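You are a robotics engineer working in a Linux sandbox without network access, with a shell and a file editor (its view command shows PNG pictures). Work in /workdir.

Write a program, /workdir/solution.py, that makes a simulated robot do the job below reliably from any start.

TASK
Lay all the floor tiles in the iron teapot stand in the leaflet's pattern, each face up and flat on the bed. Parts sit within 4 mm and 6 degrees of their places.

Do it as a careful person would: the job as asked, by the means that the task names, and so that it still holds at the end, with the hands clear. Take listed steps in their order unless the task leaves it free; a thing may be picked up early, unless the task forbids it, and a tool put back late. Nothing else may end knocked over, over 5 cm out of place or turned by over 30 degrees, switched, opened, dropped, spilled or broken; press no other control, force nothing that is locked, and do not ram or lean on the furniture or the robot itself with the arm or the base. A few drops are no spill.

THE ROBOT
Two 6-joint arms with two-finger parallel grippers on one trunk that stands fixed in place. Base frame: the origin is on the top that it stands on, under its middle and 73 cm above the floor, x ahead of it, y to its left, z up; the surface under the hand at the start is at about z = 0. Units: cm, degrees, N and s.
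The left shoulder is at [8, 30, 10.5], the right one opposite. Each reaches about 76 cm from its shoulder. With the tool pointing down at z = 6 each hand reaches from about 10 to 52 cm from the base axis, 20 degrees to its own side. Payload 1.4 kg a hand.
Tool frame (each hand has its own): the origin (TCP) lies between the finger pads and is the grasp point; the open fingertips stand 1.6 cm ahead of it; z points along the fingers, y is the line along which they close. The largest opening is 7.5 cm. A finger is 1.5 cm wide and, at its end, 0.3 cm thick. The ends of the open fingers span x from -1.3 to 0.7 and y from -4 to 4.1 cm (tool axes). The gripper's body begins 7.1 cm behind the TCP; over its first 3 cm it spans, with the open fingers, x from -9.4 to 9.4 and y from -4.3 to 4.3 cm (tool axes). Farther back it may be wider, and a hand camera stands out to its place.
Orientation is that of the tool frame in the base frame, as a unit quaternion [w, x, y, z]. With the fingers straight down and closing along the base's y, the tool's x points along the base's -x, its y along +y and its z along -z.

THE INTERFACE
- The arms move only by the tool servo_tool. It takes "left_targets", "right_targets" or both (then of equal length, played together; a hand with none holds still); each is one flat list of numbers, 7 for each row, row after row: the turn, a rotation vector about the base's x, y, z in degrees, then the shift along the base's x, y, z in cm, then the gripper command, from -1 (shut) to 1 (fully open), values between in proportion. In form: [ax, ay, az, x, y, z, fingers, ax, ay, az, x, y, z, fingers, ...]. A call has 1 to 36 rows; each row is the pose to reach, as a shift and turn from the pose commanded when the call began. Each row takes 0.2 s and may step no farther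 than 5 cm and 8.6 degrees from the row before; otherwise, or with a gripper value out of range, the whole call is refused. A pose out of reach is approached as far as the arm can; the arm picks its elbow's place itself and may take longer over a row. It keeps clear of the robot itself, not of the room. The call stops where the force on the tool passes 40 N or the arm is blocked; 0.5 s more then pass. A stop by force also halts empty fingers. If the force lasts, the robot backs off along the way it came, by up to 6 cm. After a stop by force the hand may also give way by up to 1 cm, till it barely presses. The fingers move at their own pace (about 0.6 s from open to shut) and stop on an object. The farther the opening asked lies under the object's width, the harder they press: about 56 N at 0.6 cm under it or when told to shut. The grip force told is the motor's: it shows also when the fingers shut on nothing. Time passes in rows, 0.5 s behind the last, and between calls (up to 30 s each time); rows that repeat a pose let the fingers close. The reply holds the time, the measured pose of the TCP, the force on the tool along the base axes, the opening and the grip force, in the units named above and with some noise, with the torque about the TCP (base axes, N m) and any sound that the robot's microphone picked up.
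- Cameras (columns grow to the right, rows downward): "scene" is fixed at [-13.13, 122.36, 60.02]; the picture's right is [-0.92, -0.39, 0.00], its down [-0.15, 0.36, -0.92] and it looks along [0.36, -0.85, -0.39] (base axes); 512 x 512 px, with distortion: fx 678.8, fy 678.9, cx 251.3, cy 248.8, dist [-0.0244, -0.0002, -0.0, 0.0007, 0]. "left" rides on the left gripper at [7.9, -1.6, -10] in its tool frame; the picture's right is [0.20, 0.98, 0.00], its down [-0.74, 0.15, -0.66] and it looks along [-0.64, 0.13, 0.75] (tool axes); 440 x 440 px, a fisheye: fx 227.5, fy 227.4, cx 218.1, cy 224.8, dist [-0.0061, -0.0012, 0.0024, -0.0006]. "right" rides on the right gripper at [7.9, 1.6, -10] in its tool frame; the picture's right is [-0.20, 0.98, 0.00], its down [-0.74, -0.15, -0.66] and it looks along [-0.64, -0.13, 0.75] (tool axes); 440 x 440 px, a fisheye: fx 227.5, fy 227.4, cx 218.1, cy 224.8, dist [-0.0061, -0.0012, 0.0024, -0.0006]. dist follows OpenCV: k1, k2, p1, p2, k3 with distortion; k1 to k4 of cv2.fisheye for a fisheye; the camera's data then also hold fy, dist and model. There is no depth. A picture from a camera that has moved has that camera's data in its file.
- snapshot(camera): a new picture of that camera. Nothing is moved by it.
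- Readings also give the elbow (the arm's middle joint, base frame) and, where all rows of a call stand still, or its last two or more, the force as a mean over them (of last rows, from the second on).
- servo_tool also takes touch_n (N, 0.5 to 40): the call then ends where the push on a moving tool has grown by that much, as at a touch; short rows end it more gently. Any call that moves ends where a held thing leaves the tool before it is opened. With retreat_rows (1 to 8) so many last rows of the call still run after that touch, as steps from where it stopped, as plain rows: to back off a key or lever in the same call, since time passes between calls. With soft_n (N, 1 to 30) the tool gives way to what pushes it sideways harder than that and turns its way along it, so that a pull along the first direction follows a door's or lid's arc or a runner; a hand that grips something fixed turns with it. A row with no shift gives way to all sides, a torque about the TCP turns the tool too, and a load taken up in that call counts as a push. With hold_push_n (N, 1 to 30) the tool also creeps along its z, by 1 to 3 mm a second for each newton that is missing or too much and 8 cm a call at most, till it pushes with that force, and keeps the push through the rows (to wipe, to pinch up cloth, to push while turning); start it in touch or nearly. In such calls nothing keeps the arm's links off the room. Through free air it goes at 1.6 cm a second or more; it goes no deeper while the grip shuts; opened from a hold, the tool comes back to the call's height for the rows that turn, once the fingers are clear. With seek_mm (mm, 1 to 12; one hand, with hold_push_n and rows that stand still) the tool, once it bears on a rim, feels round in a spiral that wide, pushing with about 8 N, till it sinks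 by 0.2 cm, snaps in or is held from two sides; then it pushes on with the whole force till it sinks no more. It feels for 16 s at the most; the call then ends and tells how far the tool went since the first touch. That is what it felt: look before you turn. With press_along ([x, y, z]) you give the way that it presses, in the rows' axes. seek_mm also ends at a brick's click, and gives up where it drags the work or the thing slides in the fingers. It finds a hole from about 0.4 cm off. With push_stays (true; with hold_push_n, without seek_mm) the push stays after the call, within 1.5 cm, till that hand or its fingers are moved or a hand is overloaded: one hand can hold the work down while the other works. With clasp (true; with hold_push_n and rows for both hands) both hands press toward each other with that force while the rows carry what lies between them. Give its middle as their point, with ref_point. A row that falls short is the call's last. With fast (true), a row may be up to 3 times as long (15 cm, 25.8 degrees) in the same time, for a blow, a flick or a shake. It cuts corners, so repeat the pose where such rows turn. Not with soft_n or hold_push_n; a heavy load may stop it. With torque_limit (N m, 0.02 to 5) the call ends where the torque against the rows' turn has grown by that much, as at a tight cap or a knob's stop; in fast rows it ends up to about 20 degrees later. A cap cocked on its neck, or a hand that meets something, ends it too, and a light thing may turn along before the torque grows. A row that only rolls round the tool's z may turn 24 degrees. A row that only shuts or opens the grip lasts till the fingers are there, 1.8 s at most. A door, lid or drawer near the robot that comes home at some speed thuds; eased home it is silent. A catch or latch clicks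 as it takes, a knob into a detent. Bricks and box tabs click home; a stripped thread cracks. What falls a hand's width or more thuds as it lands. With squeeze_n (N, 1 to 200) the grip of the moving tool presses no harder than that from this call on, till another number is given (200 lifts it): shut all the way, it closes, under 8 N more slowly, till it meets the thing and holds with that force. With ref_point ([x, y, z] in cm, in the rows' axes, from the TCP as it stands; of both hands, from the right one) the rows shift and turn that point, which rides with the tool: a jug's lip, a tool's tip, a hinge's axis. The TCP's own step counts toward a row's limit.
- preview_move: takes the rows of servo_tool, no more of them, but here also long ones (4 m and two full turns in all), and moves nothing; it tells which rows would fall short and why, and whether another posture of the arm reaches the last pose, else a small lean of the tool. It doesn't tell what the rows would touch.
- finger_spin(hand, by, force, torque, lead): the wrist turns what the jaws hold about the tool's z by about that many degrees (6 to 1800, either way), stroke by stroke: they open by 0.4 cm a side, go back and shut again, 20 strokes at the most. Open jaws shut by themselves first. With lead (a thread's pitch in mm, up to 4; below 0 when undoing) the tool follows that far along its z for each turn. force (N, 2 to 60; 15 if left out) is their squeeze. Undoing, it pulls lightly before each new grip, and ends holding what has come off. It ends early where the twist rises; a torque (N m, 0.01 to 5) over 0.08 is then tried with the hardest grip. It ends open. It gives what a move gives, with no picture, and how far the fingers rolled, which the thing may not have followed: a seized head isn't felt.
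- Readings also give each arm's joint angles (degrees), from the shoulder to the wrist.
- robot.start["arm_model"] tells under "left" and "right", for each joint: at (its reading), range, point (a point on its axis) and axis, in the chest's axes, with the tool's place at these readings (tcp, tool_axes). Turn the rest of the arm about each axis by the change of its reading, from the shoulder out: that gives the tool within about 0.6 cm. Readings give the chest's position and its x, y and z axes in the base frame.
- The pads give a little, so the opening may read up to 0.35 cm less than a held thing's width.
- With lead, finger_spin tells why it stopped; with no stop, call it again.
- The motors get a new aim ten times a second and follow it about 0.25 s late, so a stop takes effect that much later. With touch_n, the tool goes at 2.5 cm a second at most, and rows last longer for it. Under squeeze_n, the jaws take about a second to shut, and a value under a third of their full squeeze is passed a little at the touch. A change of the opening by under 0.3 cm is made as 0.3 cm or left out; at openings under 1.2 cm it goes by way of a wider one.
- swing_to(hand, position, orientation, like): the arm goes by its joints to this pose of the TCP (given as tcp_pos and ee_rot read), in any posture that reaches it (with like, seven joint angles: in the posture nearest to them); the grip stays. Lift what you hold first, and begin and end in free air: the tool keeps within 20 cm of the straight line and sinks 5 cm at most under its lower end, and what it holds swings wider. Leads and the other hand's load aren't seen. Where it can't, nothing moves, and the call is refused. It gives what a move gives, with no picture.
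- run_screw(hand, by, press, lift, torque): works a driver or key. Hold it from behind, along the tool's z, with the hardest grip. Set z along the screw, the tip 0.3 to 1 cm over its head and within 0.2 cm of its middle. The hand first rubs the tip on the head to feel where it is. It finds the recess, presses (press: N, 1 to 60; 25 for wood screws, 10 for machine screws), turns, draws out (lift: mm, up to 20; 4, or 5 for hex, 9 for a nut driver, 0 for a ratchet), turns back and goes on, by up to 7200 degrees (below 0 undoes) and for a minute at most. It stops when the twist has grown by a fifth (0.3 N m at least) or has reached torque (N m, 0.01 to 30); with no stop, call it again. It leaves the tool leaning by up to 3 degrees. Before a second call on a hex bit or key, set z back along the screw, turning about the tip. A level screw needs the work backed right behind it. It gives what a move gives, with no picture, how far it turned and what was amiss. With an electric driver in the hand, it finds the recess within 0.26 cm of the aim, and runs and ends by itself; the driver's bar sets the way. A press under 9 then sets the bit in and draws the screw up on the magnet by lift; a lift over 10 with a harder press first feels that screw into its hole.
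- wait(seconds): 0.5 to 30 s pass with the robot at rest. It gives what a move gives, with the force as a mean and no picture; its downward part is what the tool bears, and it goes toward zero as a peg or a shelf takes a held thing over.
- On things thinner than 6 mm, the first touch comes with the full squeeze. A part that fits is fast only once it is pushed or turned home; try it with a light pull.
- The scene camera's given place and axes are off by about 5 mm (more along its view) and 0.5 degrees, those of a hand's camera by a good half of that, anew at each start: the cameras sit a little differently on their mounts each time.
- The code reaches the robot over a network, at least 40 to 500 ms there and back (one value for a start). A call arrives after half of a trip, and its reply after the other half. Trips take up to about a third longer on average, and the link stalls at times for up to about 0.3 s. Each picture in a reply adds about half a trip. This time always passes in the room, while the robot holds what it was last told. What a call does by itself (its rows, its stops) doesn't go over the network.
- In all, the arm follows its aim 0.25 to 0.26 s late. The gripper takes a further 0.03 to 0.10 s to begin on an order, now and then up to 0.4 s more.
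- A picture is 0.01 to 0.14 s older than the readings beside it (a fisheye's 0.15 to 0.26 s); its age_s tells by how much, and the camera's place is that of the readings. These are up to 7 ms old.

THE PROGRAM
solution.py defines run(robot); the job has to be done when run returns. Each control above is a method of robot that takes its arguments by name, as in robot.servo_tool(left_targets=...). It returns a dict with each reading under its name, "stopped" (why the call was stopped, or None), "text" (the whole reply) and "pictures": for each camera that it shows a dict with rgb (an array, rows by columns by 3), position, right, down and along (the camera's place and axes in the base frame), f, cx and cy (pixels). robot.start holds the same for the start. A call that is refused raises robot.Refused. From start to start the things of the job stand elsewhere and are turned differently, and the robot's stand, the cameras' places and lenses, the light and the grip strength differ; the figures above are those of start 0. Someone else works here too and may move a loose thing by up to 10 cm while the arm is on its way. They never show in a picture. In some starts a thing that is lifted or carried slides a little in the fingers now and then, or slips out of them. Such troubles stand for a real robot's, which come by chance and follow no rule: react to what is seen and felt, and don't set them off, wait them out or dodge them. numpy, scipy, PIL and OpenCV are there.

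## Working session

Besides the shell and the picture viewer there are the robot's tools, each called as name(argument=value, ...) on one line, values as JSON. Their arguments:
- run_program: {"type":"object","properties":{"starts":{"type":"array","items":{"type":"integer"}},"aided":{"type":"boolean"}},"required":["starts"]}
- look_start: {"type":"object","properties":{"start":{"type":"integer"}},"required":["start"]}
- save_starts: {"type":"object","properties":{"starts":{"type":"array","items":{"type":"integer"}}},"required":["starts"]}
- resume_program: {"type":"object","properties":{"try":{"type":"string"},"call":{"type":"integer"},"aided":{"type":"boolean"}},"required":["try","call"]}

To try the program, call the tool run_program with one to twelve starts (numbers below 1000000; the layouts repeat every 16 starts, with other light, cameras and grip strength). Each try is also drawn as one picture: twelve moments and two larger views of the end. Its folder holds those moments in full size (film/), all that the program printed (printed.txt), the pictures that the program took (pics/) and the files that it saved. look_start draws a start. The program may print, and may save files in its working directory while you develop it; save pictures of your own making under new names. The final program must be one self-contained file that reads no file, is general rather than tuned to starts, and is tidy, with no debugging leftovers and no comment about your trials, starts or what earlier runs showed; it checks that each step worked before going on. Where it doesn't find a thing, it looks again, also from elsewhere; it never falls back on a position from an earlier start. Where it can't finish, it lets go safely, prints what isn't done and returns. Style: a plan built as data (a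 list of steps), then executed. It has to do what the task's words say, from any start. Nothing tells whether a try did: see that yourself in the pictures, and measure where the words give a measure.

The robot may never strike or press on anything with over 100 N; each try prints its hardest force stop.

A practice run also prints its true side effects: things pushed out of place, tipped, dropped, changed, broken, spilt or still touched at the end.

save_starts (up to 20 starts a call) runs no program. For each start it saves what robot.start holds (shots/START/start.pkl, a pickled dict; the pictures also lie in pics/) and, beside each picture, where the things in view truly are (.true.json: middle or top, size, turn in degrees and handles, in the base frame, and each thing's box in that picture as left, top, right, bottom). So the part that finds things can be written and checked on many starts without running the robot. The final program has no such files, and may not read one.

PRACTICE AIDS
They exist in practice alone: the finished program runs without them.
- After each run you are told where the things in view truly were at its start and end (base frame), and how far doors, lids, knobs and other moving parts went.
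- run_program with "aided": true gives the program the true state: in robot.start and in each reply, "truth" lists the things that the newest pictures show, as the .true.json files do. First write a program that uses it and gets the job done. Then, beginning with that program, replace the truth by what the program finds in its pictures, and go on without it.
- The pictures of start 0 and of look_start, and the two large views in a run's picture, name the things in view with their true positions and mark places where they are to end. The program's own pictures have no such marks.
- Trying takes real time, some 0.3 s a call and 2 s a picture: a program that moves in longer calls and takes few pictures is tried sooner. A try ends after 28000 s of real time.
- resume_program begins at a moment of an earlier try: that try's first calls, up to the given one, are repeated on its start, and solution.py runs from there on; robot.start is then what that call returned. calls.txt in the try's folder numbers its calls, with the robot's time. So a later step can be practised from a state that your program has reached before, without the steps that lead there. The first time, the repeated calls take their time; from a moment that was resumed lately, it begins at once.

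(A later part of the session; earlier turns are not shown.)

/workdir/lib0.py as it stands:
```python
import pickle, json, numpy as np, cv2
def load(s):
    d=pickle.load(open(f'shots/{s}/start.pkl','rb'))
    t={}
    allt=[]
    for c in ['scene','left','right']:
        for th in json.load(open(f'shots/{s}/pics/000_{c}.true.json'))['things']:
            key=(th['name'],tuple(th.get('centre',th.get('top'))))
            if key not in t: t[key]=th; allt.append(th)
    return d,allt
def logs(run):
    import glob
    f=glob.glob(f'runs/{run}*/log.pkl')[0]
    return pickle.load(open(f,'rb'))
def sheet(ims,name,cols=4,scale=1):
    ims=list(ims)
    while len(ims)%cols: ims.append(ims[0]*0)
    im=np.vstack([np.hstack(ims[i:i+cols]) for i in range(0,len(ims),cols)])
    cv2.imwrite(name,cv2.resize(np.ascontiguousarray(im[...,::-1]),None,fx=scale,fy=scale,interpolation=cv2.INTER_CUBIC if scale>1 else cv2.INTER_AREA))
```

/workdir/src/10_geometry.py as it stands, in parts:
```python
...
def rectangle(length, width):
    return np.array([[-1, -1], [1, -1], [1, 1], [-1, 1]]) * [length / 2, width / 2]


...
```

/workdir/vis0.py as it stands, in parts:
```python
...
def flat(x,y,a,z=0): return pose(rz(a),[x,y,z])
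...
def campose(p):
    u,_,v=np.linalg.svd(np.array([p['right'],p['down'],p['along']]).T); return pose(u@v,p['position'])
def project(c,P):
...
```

View /workdir/runs/008_start7/film.png

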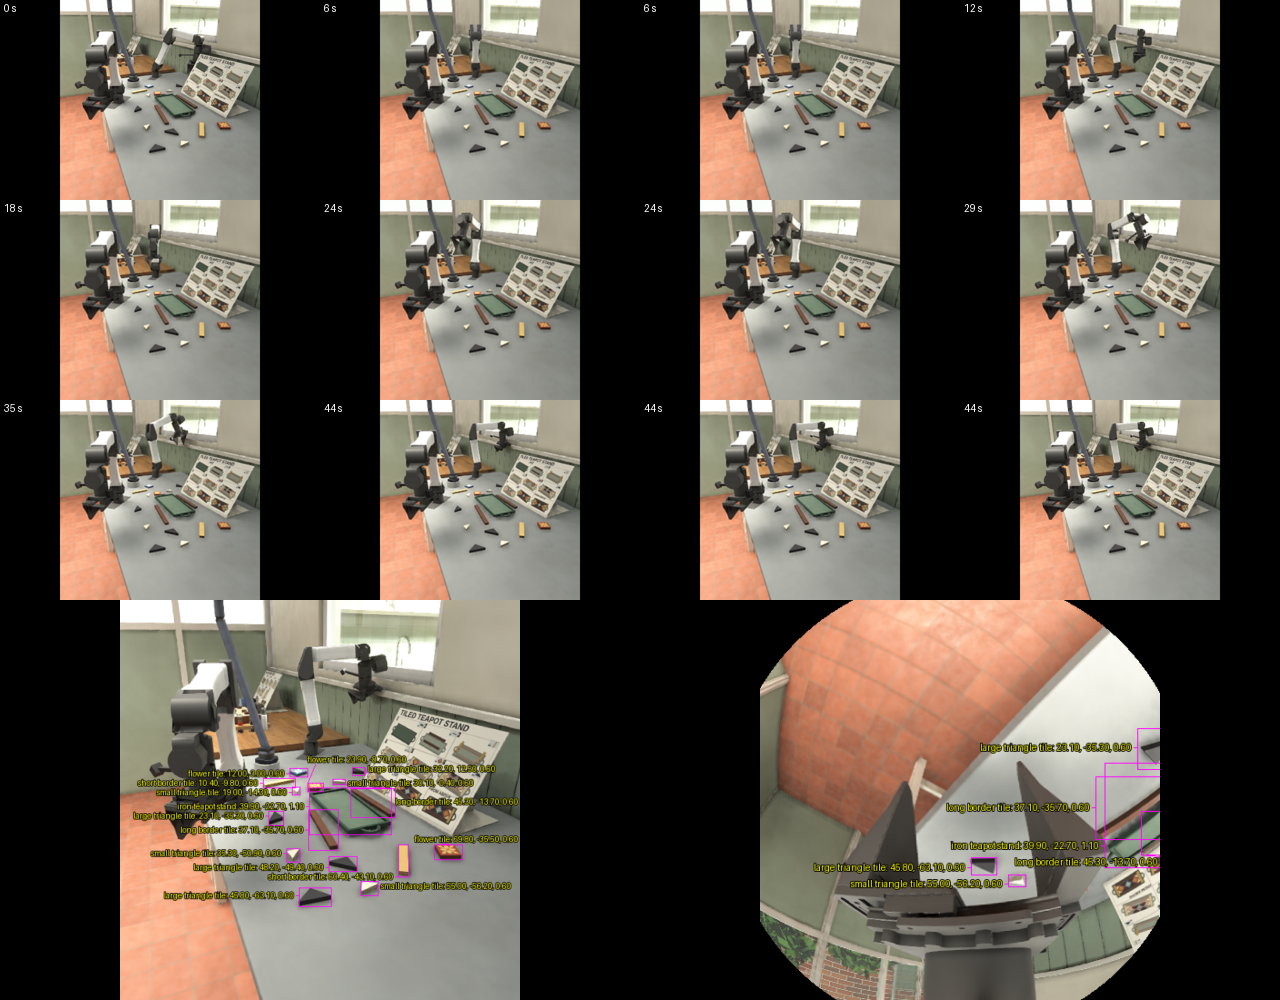

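View /workdir/v/a.png

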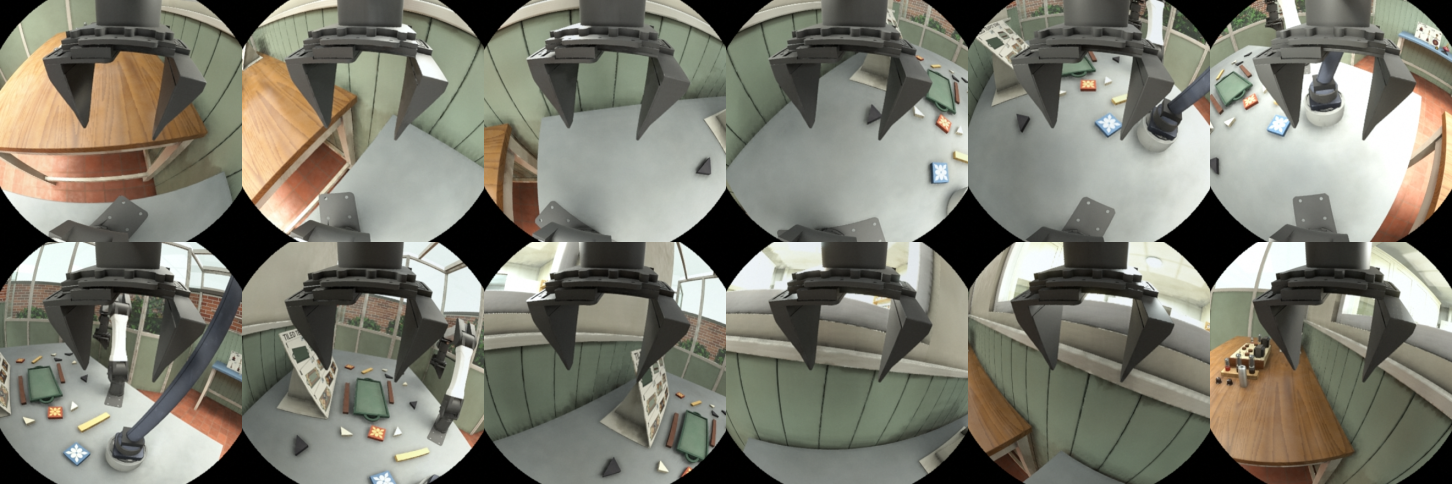

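```bash
cd /workdir
python3 -c "
from lib0 import *; from vis1 import *
ims=[]
for s,p in [(2,(63.9,-.7,-131*D)),(18,(63.9,-.7,-131*D))]:
    c=load(s)[0]['pictures']['scene']; C=inv(campose(c))@flat(*p)
    a,b=np.meshgrid(np.linspace(-24,24,481),np.linspace(1.1,-.1,361)); P=np.stack([a,-9.65+15.6*b,26.5*b],-1); u=project(c,app(C,P)).astype('float32')
    im=cv2.remap(c['rgb'],u[...,0],u[...,1],cv2.INTER_CUBIC); cv2.rectangle(im,(30,30),(450,330),(255,0,255)); ims.append(im)
sheet(ims,'v/a.png',2,1)
"
```

```text
(no output)
```

View /workdir/v/a.png

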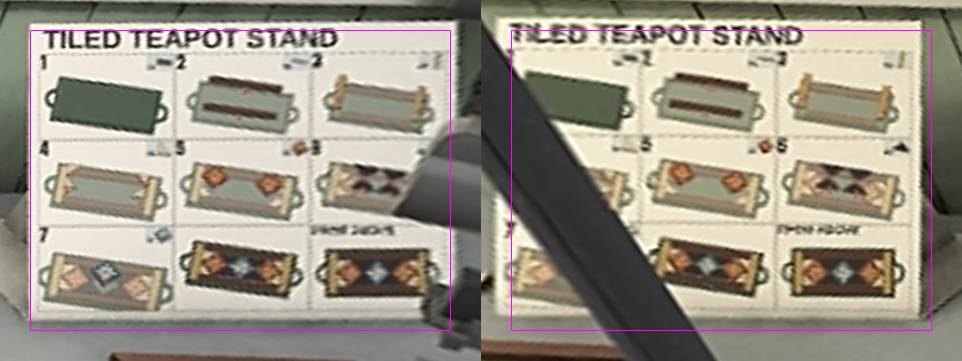

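```bash
cd /workdir && ls && cat src/10_geometry.py && cat src/30_arm.py
```

```text
a1.py
a10.py
a11.py
a2.py
a3.py
a4.py
a5.py
a6.py
a7.py
a8.py
a9.py
col.pkl
dev_log.py
dev_survey.py
fing.pkl
fit1.pkl
fit2.pkl
kin.py
lib0.py
p1.py
p2.py
p3.py
p4.py
pics
probe_base.py
runs
shots
solution.py
src
start0
v
vis0.py
vis1.py
"""Lays the fifteen floor tiles in the iron teapot stand, in the leaflet's pattern and order.

The hands first look over the table. Every picture is matched with models of the tiles and the
stand, and one Kalman filter keeps both their places and the errors of the arms. Tiles out of
reach are fetched. Each tile is then pinched by its upper edge, measured in the fingers, lowered
into its place and checked there.

Lengths are in cm, angles in radians, poses are 4 x 4 matrices.
"""
from dataclasses import dataclass, field
from itertools import product

import cv2
import numpy as np
from numpy.linalg import inv, norm, solve
from scipy import ndimage
from scipy.spatial import ConvexHull
from scipy.spatial.transform import Rotation

# ------------------------------------------------------------------------------------ geometry

DEG = np.pi / 180
X, Y, Z = np.eye(3)


def pose(rotation, position):
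    result = np.eye(4)
    result[:3, :3], result[:3, 3] = rotation, position
    return result


def shift(vector):
    return pose(np.eye(3), vector)


def turn(vector):
    return pose(cv2.Rodrigues(np.array(vector, float))[0], 0)


def twist(six):
    """The pose made of a shift and a rotation vector."""
    return shift(six[:3]) @ turn(six[3:])


def untwist(frame):
    return np.concatenate([frame[:3, 3], Rotation.from_matrix(frame[:3, :3]).as_rotvec()])


def level(x, y, yaw, z=0.0):
    return shift([x, y, z]) @ turn(yaw * Z)


def flatten(frame):
    """x, y and yaw of a pose that is about level."""
    yaw = np.arctan2(frame[1, 0] - frame[0, 1], frame[0, 0] + frame[1, 1])
    return np.array([frame[0, 3], frame[1, 3], yaw])


def tilt_of(frame):
    return np.arccos(np.clip(frame[2, 2], -1, 1))


def apply(frame, points):
    return points @ frame[:3, :3].T + frame[:3, 3]


def unit(vectors):
    return vectors / (norm(vectors, axis=-1, keepdims=True) + 1e-12)


def wrap(angle, period=2 * np.pi):
    return (angle + period / 2) % period - period / 2


def apart(a, b):
    """The distance between two poses as seen from above."""
    return norm(a[:2, 3] - b[:2, 3])


def slope(function, size, step=1e-4):
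    """The Jacobian of a function at zero."""
    base = function(np.zeros(size))
    return np.array([function(step * e) - base for e in np.eye(size)]).T / step


def rectangle(length, width):
    return np.array([[-1, -1], [1, -1], [1, 1], [-1, 1]]) * [length / 2, width / 2]


def triangle(base):
    return np.array([[-2, -1], [2, -1], [0, 1]]) * base / 4


def raised(outline, *heights):
    return np.vstack([np.c_[outline, np.full(len(outline), z)] for z in heights])


def sides(outline):
    """The ends and the outward normal of each side of an outline."""
    for a, b in zip(outline, np.roll(outline, -1, 0)):
        yield a, b, np.cross(unit(np.r_[b - a, 0]), Z)


def faces(corners):
    """The planes that bound the convex solid with these corners."""
    return np.unique(ConvexHull(corners).equations.round(5), axis=0)


def outside(planes, points):
    """How far, at least, each point lies outside a convex solid."""
    return (points @ planes[:, :-1].T + planes[:, -1]).max(-1)


def gap(first, second):
    """How far, at least, two convex outlines are apart; below zero where they overlap."""
    def beyond(a, b):
        normals = unit(np.roll(a, -1, 0) - a) @ [[0, -1], [1, 0]]
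        return ((b @ normals.T).min(0) - (a * normals).sum(1)).max()
    return max(beyond(first, second), beyond(second, first))


def hides(planes, eye, points, margin):
    """Which of the points a convex solid, grown by the margin, hides from the eye."""
    rate = (points - eye) @ planes[:, :3].T + 1e-9
    when = (margin - planes[:, :3] @ eye - planes[:, 3]) / rate
    enters = np.where(rate < 0, when, 0).max(1, initial=0)
    return enters < np.where(rate > 0, when, 1).min(1, initial=0.997)


# ------------------------------------------------------------------------------------ the arms

# The hand's frame lies between the fingertips. With the fingers down its z is up and its x points
# away from the camera; the fingers close along its y.
TCP_TO_HAND = shift([0.12, 0, 1.23]) @ turn(np.pi * Y)
WRIST_TO_HAND = shift([4.4, 0, 16.6]) @ TCP_TO_HAND
SHOULDER_OUT, UPPER_ARM, FOREARM, FOREARM_BEND, WRIST = 2.0, 26.4, 25.224, 13.76 * DEG, 7.41
JOINT_LOW = np.array([-145, -85, 24, -86, 5, -115]) * DEG
JOINT_HIGH = np.array([170, 115, 170, 86, 175, 115]) * DEG
STICTION = np.array([0.35, 1.05, 0.85, 0.55, 0.6, 0.75]) * DEG  # how far a joint trails its aim
OPEN = 7.5
# Cuts through a finger: height, least and greatest x, inner and outer y beyond half the opening.
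FINGER = [(0.0, -0.59, 0.59, -0.05, 0.19), (2.7, -0.65, 2.91, 0.04, 0.64),
          (6.77, -0.63, 6.41, 0.18, 2.35), (8.5, -0.73, 6.6, 0.18, 2.35)]


class Trouble(Exception):
    """A step did not go as planned."""


def finger_cuts(opening, side):
    return np.array([[[x, side * (y + opening / 2), z] for x, y in product((x0, x1), (y0, y1))]
                     for z, x0, x1, y0, y1 in FINGER])


class Arm:
    """One arm as its motors know it: kinematics, readings and the pose last commanded."""

    def __init__(self, robot, name, side):
        self.robot, self.name, self.side = robot, name, side
        self.base = np.array([6.0, 30.0 * side, 10.49])
        self.read(robot.start)
        self.aim = self.hand(self.joints)
        self.grip = OPEN
        self.mount = inv(self.aim) @ camera_pose(robot.start["pictures"][name])

    def links(self, q):
        """The frames of the shoulder, the elbow, the two wrist joints and the hand."""
        shoulder = (shift(self.base) @ turn(-self.side * q[0] * Z) @ shift(SHOULDER_OUT * X)
                    @ turn(q[1] * Y))
        elbow = shoulder @ shift(UPPER_ARM * Z) @ turn((q[2] - FOREARM_BEND) * Y)
        pitch = elbow @ shift(FOREARM * Z) @ turn((q[3] + FOREARM_BEND) * Y)
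        wrist = pitch @ shift(WRIST * Z)
        hand = (wrist @ turn(self.side * (np.pi / 2 - q[4]) * X) @ turn(-self.side * q[5] * Z)
                @ WRIST_TO_HAND)
        return np.array([shoulder, elbow, pitch, wrist, hand])

    def hand(self, q):
        return self.links(q)[-1]

    def solve(self, hand):
        """The joint angles for a pose of the hand; NaN where it is out of reach."""
        wrist = hand @ inv(WRIST_TO_HAND)
        x, y, z = wrist[:3, 3] - self.base
        heading = np.arctan2(y, x)
        local = turn(-heading * Z) @ wrist
        pitch = np.arctan2(local[0, 2], local[2, 2]) % (2 * np.pi)
        out, up = np.hypot(x, y) - SHOULDER_OUT - WRIST * np.sin(pitch), z - WRIST * np.cos(pitch)
        cosine = (out ** 2 + up ** 2 - UPPER_ARM ** 2 - FOREARM ** 2) / (2 * UPPER_ARM * FOREARM)
        if abs(cosine) > 1:
            return np.full(6, np.nan)
        bend = np.arccos(cosine)
        lift = np.arctan2(out, up) - np.arctan2(FOREARM * np.sin(bend), UPPER_ARM + FOREARM * cosine)
        return np.array([-self.side * heading, lift, bend + FOREARM_BEND,
                         pitch - lift - bend - FOREARM_BEND,
                         np.pi / 2 + self.side * np.arcsin(np.clip(local[1, 2], -1, 1)),
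                         -self.side * np.arctan2(local[1, 0], local[1, 1])])

    def read(self, reply):
        """Takes the joint angles from a reply, refined by its finer reading of the position."""
        q = np.delete(reply[f"{self.name}_joint angles"], 2) * DEG

        def tcp(change):
            return (self.hand(q + change) @ inv(TCP_TO_HAND))[:3, 3]
        rates = slope(tcp, 6)
        miss = reply[f"{self.name}_tcp_pos"] - tcp(0)
        self.joints = q + rates.T @ solve(rates @ rates.T + 400 * np.eye(3), miss)
        self.opening = reply[f"{self.name}_gripper_width"]

    def drive(self):
        """Which way each joint is being driven, from -1 to 1."""
        return np.clip(np.nan_to_num(self.solve(self.aim) - self.joints) / STICTION, -1, 1) ** 3

    def play(self, hands, **options):
        """Plays poses of the hand as rows of servo_tool."""
        for first in range(0, len(hands), 36):
            start, rows = self.aim @ inv(TCP_TO_HAND), []
            for hand in hands[first:first + 36]:
                tcp = hand @ inv(TCP_TO_HAND)
                rows += [*untwist(tcp @ inv(start))[3:] / DEG, *(tcp - start)[:3, 3],
                         2 * self.grip / OPEN - 1]
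            targets = {f"{self.name}_targets": [float(value) for value in rows]}
            try:
                reply = self.robot.servo_tool(**targets, **options)
            except self.robot.Refused as refusal:
                raise Trouble(f"the {self.name} arm refused to move: {refusal}") from refusal
            self.read(reply)
            self.aim, reached = hand, self.hand(self.joints)
            if reply["stopped"] or norm((reached - hand)[:3, 3]) > 4:
                self.aim = reached
                raise Trouble(f"the {self.name} arm stopped: {reply['stopped'] or 'it fell short'}")

    def rock(self, q, swings=14, size=1.5):
        """Rocks the joints about q, less and less, so that they don't stick short of it."""
        pattern = STICTION * [1, 1, -1, 1, 1, 1]
        ends = [q + pattern * part * (-1) ** n for n, part in enumerate(np.linspace(size, 0.6, swings))]
        self.play([self.hand(end) for end in [q, *np.repeat(ends, 2, axis=0), q]])
        self.aim = self.aim @ twist(0.8 * untwist(inv(self.aim) @ self.hand(self.joints)))

    def set_fingers(self, opening, **options):
        self.grip = float(np.clip(opening, 0, OPEN))
        self.play([self.aim] * 2, **options)
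```

```bash
cd /workdir && cat dev_log.py dev_survey.py lib0.py && cat vis0.py vis1.py && cat a10.py
```

```text
import pickle, time
class Logged:
    def __init__(s,r): s.r=r; s.start=r.start; s.Refused=r.Refused; s.log=[('start',{},r.start,None)]; s.n=0
    def __getattr__(s,name):
        def f(**kw):
            s.n+=1; rep=getattr(s.r,name)(**kw); s.log.append((name,kw,rep,None)); s.last=rep; return rep
        return f
    def save(s): pickle.dump(s.log,open('log.pkl','wb'))
def camera_pose(picture):
    left, _, right = np.linalg.svd(np.array([picture[axis] for axis in ("right", "down", "along")]).T)
    return pose(left @ right, picture["position"])
def run(robot):
    robot=Logged(robot)
    try:
        arms=[Arm(robot,'left',1),Arm(robot,'right',-1)]
        def go(a,heading,r,z,tilt,roll=0,lean=0):
            q=a.solve(level(*a.base[:2],heading*DEG*a.side)@shift([r,0,z])@turn(-tilt*DEG*Y)); q[5]=roll*DEG; q[4]+=lean*DEG; q0=a.solve(a.aim)
            for n in range(1,200):
                P=[a.hand(x) for x in np.linspace(q0,q,n+1)]; S=np.array([untwist(inv(u)@v) for u,v in zip(P,P[1:])])
                if norm(S[:,:3],axis=1).max()<4 and norm(S[:,3:],axis=1).max()<8*DEG: break
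            a.play(P[1:]+P[-1:])
        for a in arms:
            go(a,-a.joints[0]/DEG,17,14,0)
            for h in [120,72,24,-24,-72,-120]: go(a,h,17,14,0); robot.snapshot(camera=a.name)
            for h in [-100,-60,-20,20,60,100]: go(a,h,26,28,35); robot.snapshot(camera=a.name)
            for h,roll,lean in [(20,-100,15),(0,100,15),(-40,100,-15),(-40,-100,-15)]: go(a,h,19,12,0,roll,lean); robot.snapshot(camera=a.name)
            go(a,70,17,14,0)
        robot.snapshot(camera='scene')
    finally: robot.save()
import pickle, json, numpy as np, cv2
def load(s):
    d=pickle.load(open(f'shots/{s}/start.pkl','rb'))
    t={}
    allt=[]
    for c in ['scene','left','right']:
        for th in json.load(open(f'shots/{s}/pics/000_{c}.true.json'))['things']:
            key=(th['name'],tuple(th.get('centre',th.get('top'))))
            if key not in t: t[key]=th; allt.append(th)
    return d,allt
def logs(run):
    import glob
    f=glob.glob(f'runs/{run}*/log.pkl')[0]
    return pickle.load(open(f,'rb'))
def sheet(ims,name,cols=4,scale=1):
    ims=list(ims)
    while len(ims)%cols: ims.append(ims[0]*0)
    im=np.vstack([np.hstack(ims[i:i+cols]) for i in range(0,len(ims),cols)])
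    cv2.imwrite(name,cv2.resize(np.ascontiguousarray(im[...,::-1]),None,fx=scale,fy=scale,interpolation=cv2.INTER_CUBIC if scale>1 else cv2.INTER_AREA))
import cv2
from scipy import ndimage
from kin import *
def pose(R,p):
    T=np.eye(4); T[:3,:3]=R; T[:3,3]=p; return T
def flat(x,y,a,z=0): return pose(rz(a),[x,y,z])
inv=np.linalg.inv
def app(T,P): return P@T[:3,:3].T+T[:3,3]
def twist(v): return pose(rot(v[3:]),v[:3])
def campose(p):
    u,_,v=np.linalg.svd(np.array([p['right'],p['down'],p['along']]).T); return pose(u@v,p['position'])
def project(c,P):
    k=c['dist']
    if c['model']=='fisheye':
        r=np.hypot(P[...,0],P[...,1])+1e-9; t=np.arctan2(r,P[...,2]); t2=np.minimum(t*t,2.)
        s=t*(1+t2*(k[0]+t2*(k[1]+t2*(k[2]+t2*k[3]))))/r; x,y=P[...,0]*s,P[...,1]*s
    else:
        x,y=P[...,0]/P[...,2],P[...,1]/P[...,2]; r=x*x+y*y; s=1+r*(k[0]+r*(k[1]+r*k[4]))
        x,y=x*s+2*k[2]*x*y+k[3]*(r+2*x*x),y*s+k[2]*(r+2*y*y)+2*k[3]*x*y
    return np.stack([c['f']*x+c['cx'],c['fy']*y+c['cy']],-1)
def rect(a,b): return np.array([[-a,-b],[a,-b],[a,b],[-a,b]])/2
def tri(w,h,h0): return np.array([[-w/2,-h0/2],[w/2,-h0/2],[0,h-h0/2]])
POLY={'long':rect(21.5,2.1),'short':rect(11.5,2.1),'flower':rect(5,5),'small':tri(4.85,2.425,2.4),'large':tri(6.96,3.48,3.4)}
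def ring(poly,z): 
    P=np.c_[poly,np.full(len(poly),z)]; return list(zip(P,np.roll(P,-1,0)))
def draw(im,c,T,edges,col,sc):
    for a,b in edges:
        P=app(T,np.linspace(a,b,12))
        if (P[:,2]>0).all(): cv2.polylines(im,[np.round(((project(c,P)+.5)*sc-.5)*16).astype(np.int32)],False,col,1,cv2.LINE_AA,4)
from vis0 import *
from scipy.spatial import ConvexHull
np.set_printoptions(precision=3,suppress=True,linewidth=200)
def planes_of(V):
    return np.unique(ConvexHull(V).equations.round(5),axis=0)
def prism(poly,z0,z1): return np.vstack([np.c_[poly,np.full(len(poly),z)] for z in (z0,z1)])
UPV=np.array([0,0,1.])
def sides(poly):
    for a,b in zip(poly,np.roll(poly,-1,0)):
        t=(b-a)/np.linalg.norm(b-a); yield a,b,np.array([t[1],-t[0],0])
class Shape:
    def __init__(s,edges,solids):
        P,T,N1,N2,K,I=[],[],[],[],[],[]
        for i,(a,b,n1,n2,kind,n) in enumerate(edges):
            a,b=np.array(a,float),np.array(b,float); L=np.linalg.norm(b-a); m=min(.25/L,.3)
            for t in np.linspace(m,1-m,n):
                P.append(a+(b-a)*t); T.append((b-a)/L); N1.append(n1); N2.append(n2); K.append(kind); I.append(i)
        s.P,s.T,s.N1,s.N2,s.K,s.I=map(np.array,(P,T,N1,N2,K,I)); s._solids=solids; s._pl=None
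    @property
    def solids(s):
        if s._pl is None: s._pl=[planes_of(V) for V in s._solids]
        return s._pl
def tile(poly,h=1.2,nom=None):
    E=[]; nom=poly if nom is None else nom
    for (a,b,n),(a0,b0,_) in zip(sides(poly),sides(nom)):
        m=int(np.linalg.norm(b0-a0)/.3)
        E+=[([*a,h],[*b,h],UPV,n,0,m),([*a,0],[*b,0],n,n,1,m)]
    return Shape(E,[prism(poly,0,h)])
def stand(ol=27.7,ow=13.3,il=26.1,iw=11.7,top=2.1,bed=1.3,under=.8):
    E=[];S=[prism(rect(ol,ow),under,bed)]
    for (a,b,n),(c,d,_),m in zip(sides(rect(ol,ow)),sides(rect(il,iw)),[60,30,60,30]):
        E+=[([*a,top],[*b,top],UPV,n,0,m),([*a,under],[*b,under],n,n,1,m),([*c,top],[*d,top],UPV,-n,2,m),([*c,bed],[*d,bed],-n,-n,3,m)]
        S.append(prism(np.array([a,b,d,c]),under,top))
    return Shape(E,S)
def hidden(planes,eye,P,grow=0.,end=.997):
    a=planes[:,:3]@eye+planes[:,3]-grow; d=(P-eye)@planes[:,:3].T
    t=-a/np.where(abs(d)<1e-9,1e-9,d)
    return np.maximum(np.where(d<0,t,0).max(1),0)<np.minimum(np.where(d>=0,t,9).min(1),end)
def profiles(img,u,n,R,step=.5):
    s=np.arange(-R-1,R+1.01,step); t=np.c_[-n[:,1],n[:,0]]; acc=0
    for k in (-1,0,1):
        m=((u+k*t)[:,None]+s[None,:,None]*n[:,None]).astype(np.float32)
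        acc=acc+cv2.remap(img,m[...,0],m[...,1],cv2.INTER_CUBIC,borderMode=cv2.BORDER_REPLICATE)
    return s,acc/3
def visible(c,C,bodies,mask):
    out=[]
    for bi,(sh,T) in enumerate(bodies):
        eye=app(inv(T),C[:3,3]); v=eye-sh.P; v/=np.linalg.norm(v,axis=1)[:,None]
        f1,f2=(v*sh.N1).sum(1),(v*sh.N2).sum(1); ok=(f1>0.02)|(f2>0.02)
        W=app(T,sh.P); Pc=app(inv(C),W); u=project(c,Pc); ui=np.round(u).astype(int).clip(0,len(mask)-1)
        ok&=mask[ui[:,1],ui[:,0]]&(Pc[:,2]>0)
        idx=np.flatnonzero(ok)
        for bj,(s2,T2) in enumerate(bodies):
            if len(idx) and (bj!=bi or len(s2.solids)>1):
                for pl in s2.solids:
                    idx=idx[~hidden(pl,app(inv(T2),C[:3,3]),app(inv(T2),W[idx]),-.01 if bj==bi else .1)]
        t=project(c,app(inv(C)@T,sh.P[idx]+.01*sh.T[idx]))-u[idx]; t/=np.linalg.norm(t,axis=1)[:,None]
        out.append((np.full(len(idx),bi),idx,W[idx],u[idx],np.c_[t[:,1],-t[:,0]],sh.K[idx],sh.I[idx]+100*bi))
    return [np.concatenate(x) for x in zip(*out)]
def jac(c,C,W,n):
    Pc=app(inv(C),W); u=project(c,Pc)
    return np.array([((project(c,app(inv(twist(e*1e-4)),Pc))-u)*n).sum(1)/1e-4 for e in np.eye(6)]).T
def strength(img,u,n,R):
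    s,p=profiles(img,u,n,R); g=np.linalg.norm(p[:,2:]-p[:,:-2],axis=2)/1.73; return s[1:-1],g
def peaks(s,g,sig):
    m=g[:,1:-1]; sc=np.where((m>=g[:,:-2])&(m>g[:,2:]),m/(m+6),0)*np.exp(-.5*(s[1:-1]/sig)**2)
    i=sc.argmax(1)+1; r=np.arange(len(g)); a,b,c=g[r,i-1],g[r,i],g[r,i+1]
    return s[i]+.25*(a-c)/np.minimum(a-2*b+c,-1e-6)*(sc.max(1)>0),b*(sc.max(1)>0)
def crowded(u,n,I,dist=2.5):
    d=u[None]-u[:,None]; dn=abs((d*n[:,None]).sum(2)); dt=abs(d[...,0]*n[:,None,1]-d[...,1]*n[:,None,0])
    return ((dn<dist)&(dt<4)&(I[None]!=I[:,None])&(abs(n@n.T)>.9)).any(1)
def anneal(s,g,J,Sig,rng):
    g=g/(g+6); mu=np.zeros(len(Sig)); r=np.arange(len(g)); Si=inv(Sig); Cv=Sig
    for sm in [6,5,4,3,3,2,2,1.5,1,1,.7,.5]:
        G=ndimage.gaussian_filter1d(g,sm*2,axis=1); X=rng.multivariate_normal(mu,Cv,1500)
        sc=G[r,np.clip(np.round((X@J.T-s[0])*2).astype(int),0,len(s)-1)].sum(1)-.3*((X@Si)*X).sum(1)
        B=X[np.argsort(-sc)[:100]]; Cv=(B-mu).T@(B-mu)/100*1.2; mu=B.mean(0)
    return mu
def fitcam(c,C,bodies,mask,coarse=True):
    img=c['rgb'].astype(np.float32); rng=np.random.default_rng(0)
    for R,k in [(30,1),(12,.4)] if coarse else []:
        b,idx,W,u,n,K,I=visible(c,C,bodies,mask); sel=rng.permutation(len(u))[:500]
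        s,g=strength(img,u[sel],n[sel],R)
        C=C@twist(anneal(s,g,jac(c,C,W[sel],n[sel]),np.diag([.7**2]*3+[.04**2]*3)*k*k,rng))
    for sig in [2,1.5,1.2,1.2]:
        V=visible(c,C,bodies,mask); ok=~crowded(V[3],V[4],V[6]); b,idx,W,u,n,K,I=[v[ok] for v in V]
        off,mag=peaks(*strength(img,u,n,4),sig); J=jac(c,C,W,n); w0=(mag>2)*mag/(mag+6)*np.where(K==1,.2,1); x=np.zeros(6)
        for it in range(8):
            w=w0/(1+((off-J@x)/(.4*sig))**2)**2; x=np.linalg.solve((J.T*w)@J+np.diag([.1]*3+[10]*3),(J.T*w)@off)
        C=C@twist(x)
    return C,dict(b=b,idx=idx,m=u+off[:,None]*n,n=n,K=K,I=I,w=w0,res=off-J@x,cov=inv((J.T*w)@J+1e-6*np.eye(6))*.09)
from a9 import *
from scipy.optimize import least_squares
def rays(c,u):
    x=(u-[c['cx'],c['cy']])/[c['f'],c['fy']]; r=np.linalg.norm(x,axis=-1)+1e-9; t=r.copy(); k=c['dist']
    for _ in range(4): t2=t*t; t=r/(1+t2*(k[0]+t2*(k[1]+t2*(k[2]+t2*k[3]))))
    return np.concatenate([x*(np.sin(t)/r)[...,None],np.cos(t)[...,None]],-1)
for s in S:
    g=s['c']['rgb'].mean(2).astype('float32'); lo=cv2.erode(g,np.ones((7,7))); hi=cv2.dilate(g,np.ones((7,7)))
    bg=np.median(g[60:140,150:300]); m=(g<bg*.72).astype('uint8'); m=cv2.morphologyEx(m,cv2.MORPH_CLOSE,np.ones((5,5)))
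    n,lab=cv2.connectedComponents(m); m=(lab==lab[425,220]).astype('uint8')
    u=max(cv2.findContours(m,cv2.RETR_EXTERNAL,cv2.CHAIN_APPROX_NONE)[0],key=len)[:,0].astype(float)
    t=ndimage.gaussian_filter1d(u,2,axis=0,order=1,mode='wrap'); t/=np.linalg.norm(t,axis=1)[:,None]+1e-9; nn=np.c_[t[:,1],-t[:,0]]
    off,mag=peaks(*strength(s['c']['rgb'].astype('float32'),u,nn,3),3); u=u+off[:,None]*nn
    M=s['M']@twist(s['dM']); d=rays(s['c'],u); dt=d@M[:3,:3].T; z=M[2,3]+dt[:,2]*(M[0,3]+3)/np.maximum(-dt[:,0],1e-3)
    ok=(z>-3.2)&(mag>8); s['xy']=d[ok,:2]/d[ok,2:]; s['wt']=np.where(z[ok]>3,2,1)
def sd(xy,V):
    e=ConvexHull(V[:,:2]/V[:,2:]).equations; return (xy@e[:,:2].T+e[:,2]).max(1)
def unpack(x):
    zt,xa,xb,yi,yo, z1,xb1,yo1, z2,xa2,xb2,yi2,yo2=x[:13]; f=(z1-zt)/(z2-zt)
    return np.array([[zt,xa,xb,yi,yo],[z1,xa+(xa2-xa)*f,xb+(xb2-xb)*f+xb1,yi+(yi2-yi)*f,yo1],[z2,xa2,xb2,yi2,yo2],[-7.3,xa2-.2,xb2+.1,yi2,yo2]])
x0=np.r_[1.6,-.6,.25,0,.2, -.7,0,.5, -6.5,-3,2.4,.1,1.7,np.zeros(12)]
pr=np.r_[.02,.3,.3,.05,.1, 1,.02,.3, 1,1,1,.2,.5,np.full(12,.04)]
def res(x):
    LV=unpack(x); out=[]
    for i,s in enumerate(S):
        T=inv(s['M']@twist(s['dM']+np.r_[x[13+i//3*3:][:3],0,0,0])); d=[]
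        for sg in (1,-1):
            K=[app(T,corners(l,s['w'],sg)) for l in LV]; d+=[sd(s['xy'],np.vstack([a,b])) for a,b in zip(K,K[1:])]
        out.append(np.min(d,0)*227*s['wt'])
    return np.r_[np.concatenate(out),(x-x0)/pr]
r=least_squares(res,x0,loss='soft_l1',f_scale=1); r=least_squares(res,r.x,loss='cauchy',f_scale=1)
print(unpack(r.x),r.x[13:].reshape(4,3),np.median(abs(r.fun)))
for i,s in enumerate(S): s['dM']=s['dM']+np.r_[r.x[13+i//3*3:][:3],0,0,0]
show([S[0],S[2],S[9],S[10]],unpack(r.x))
```

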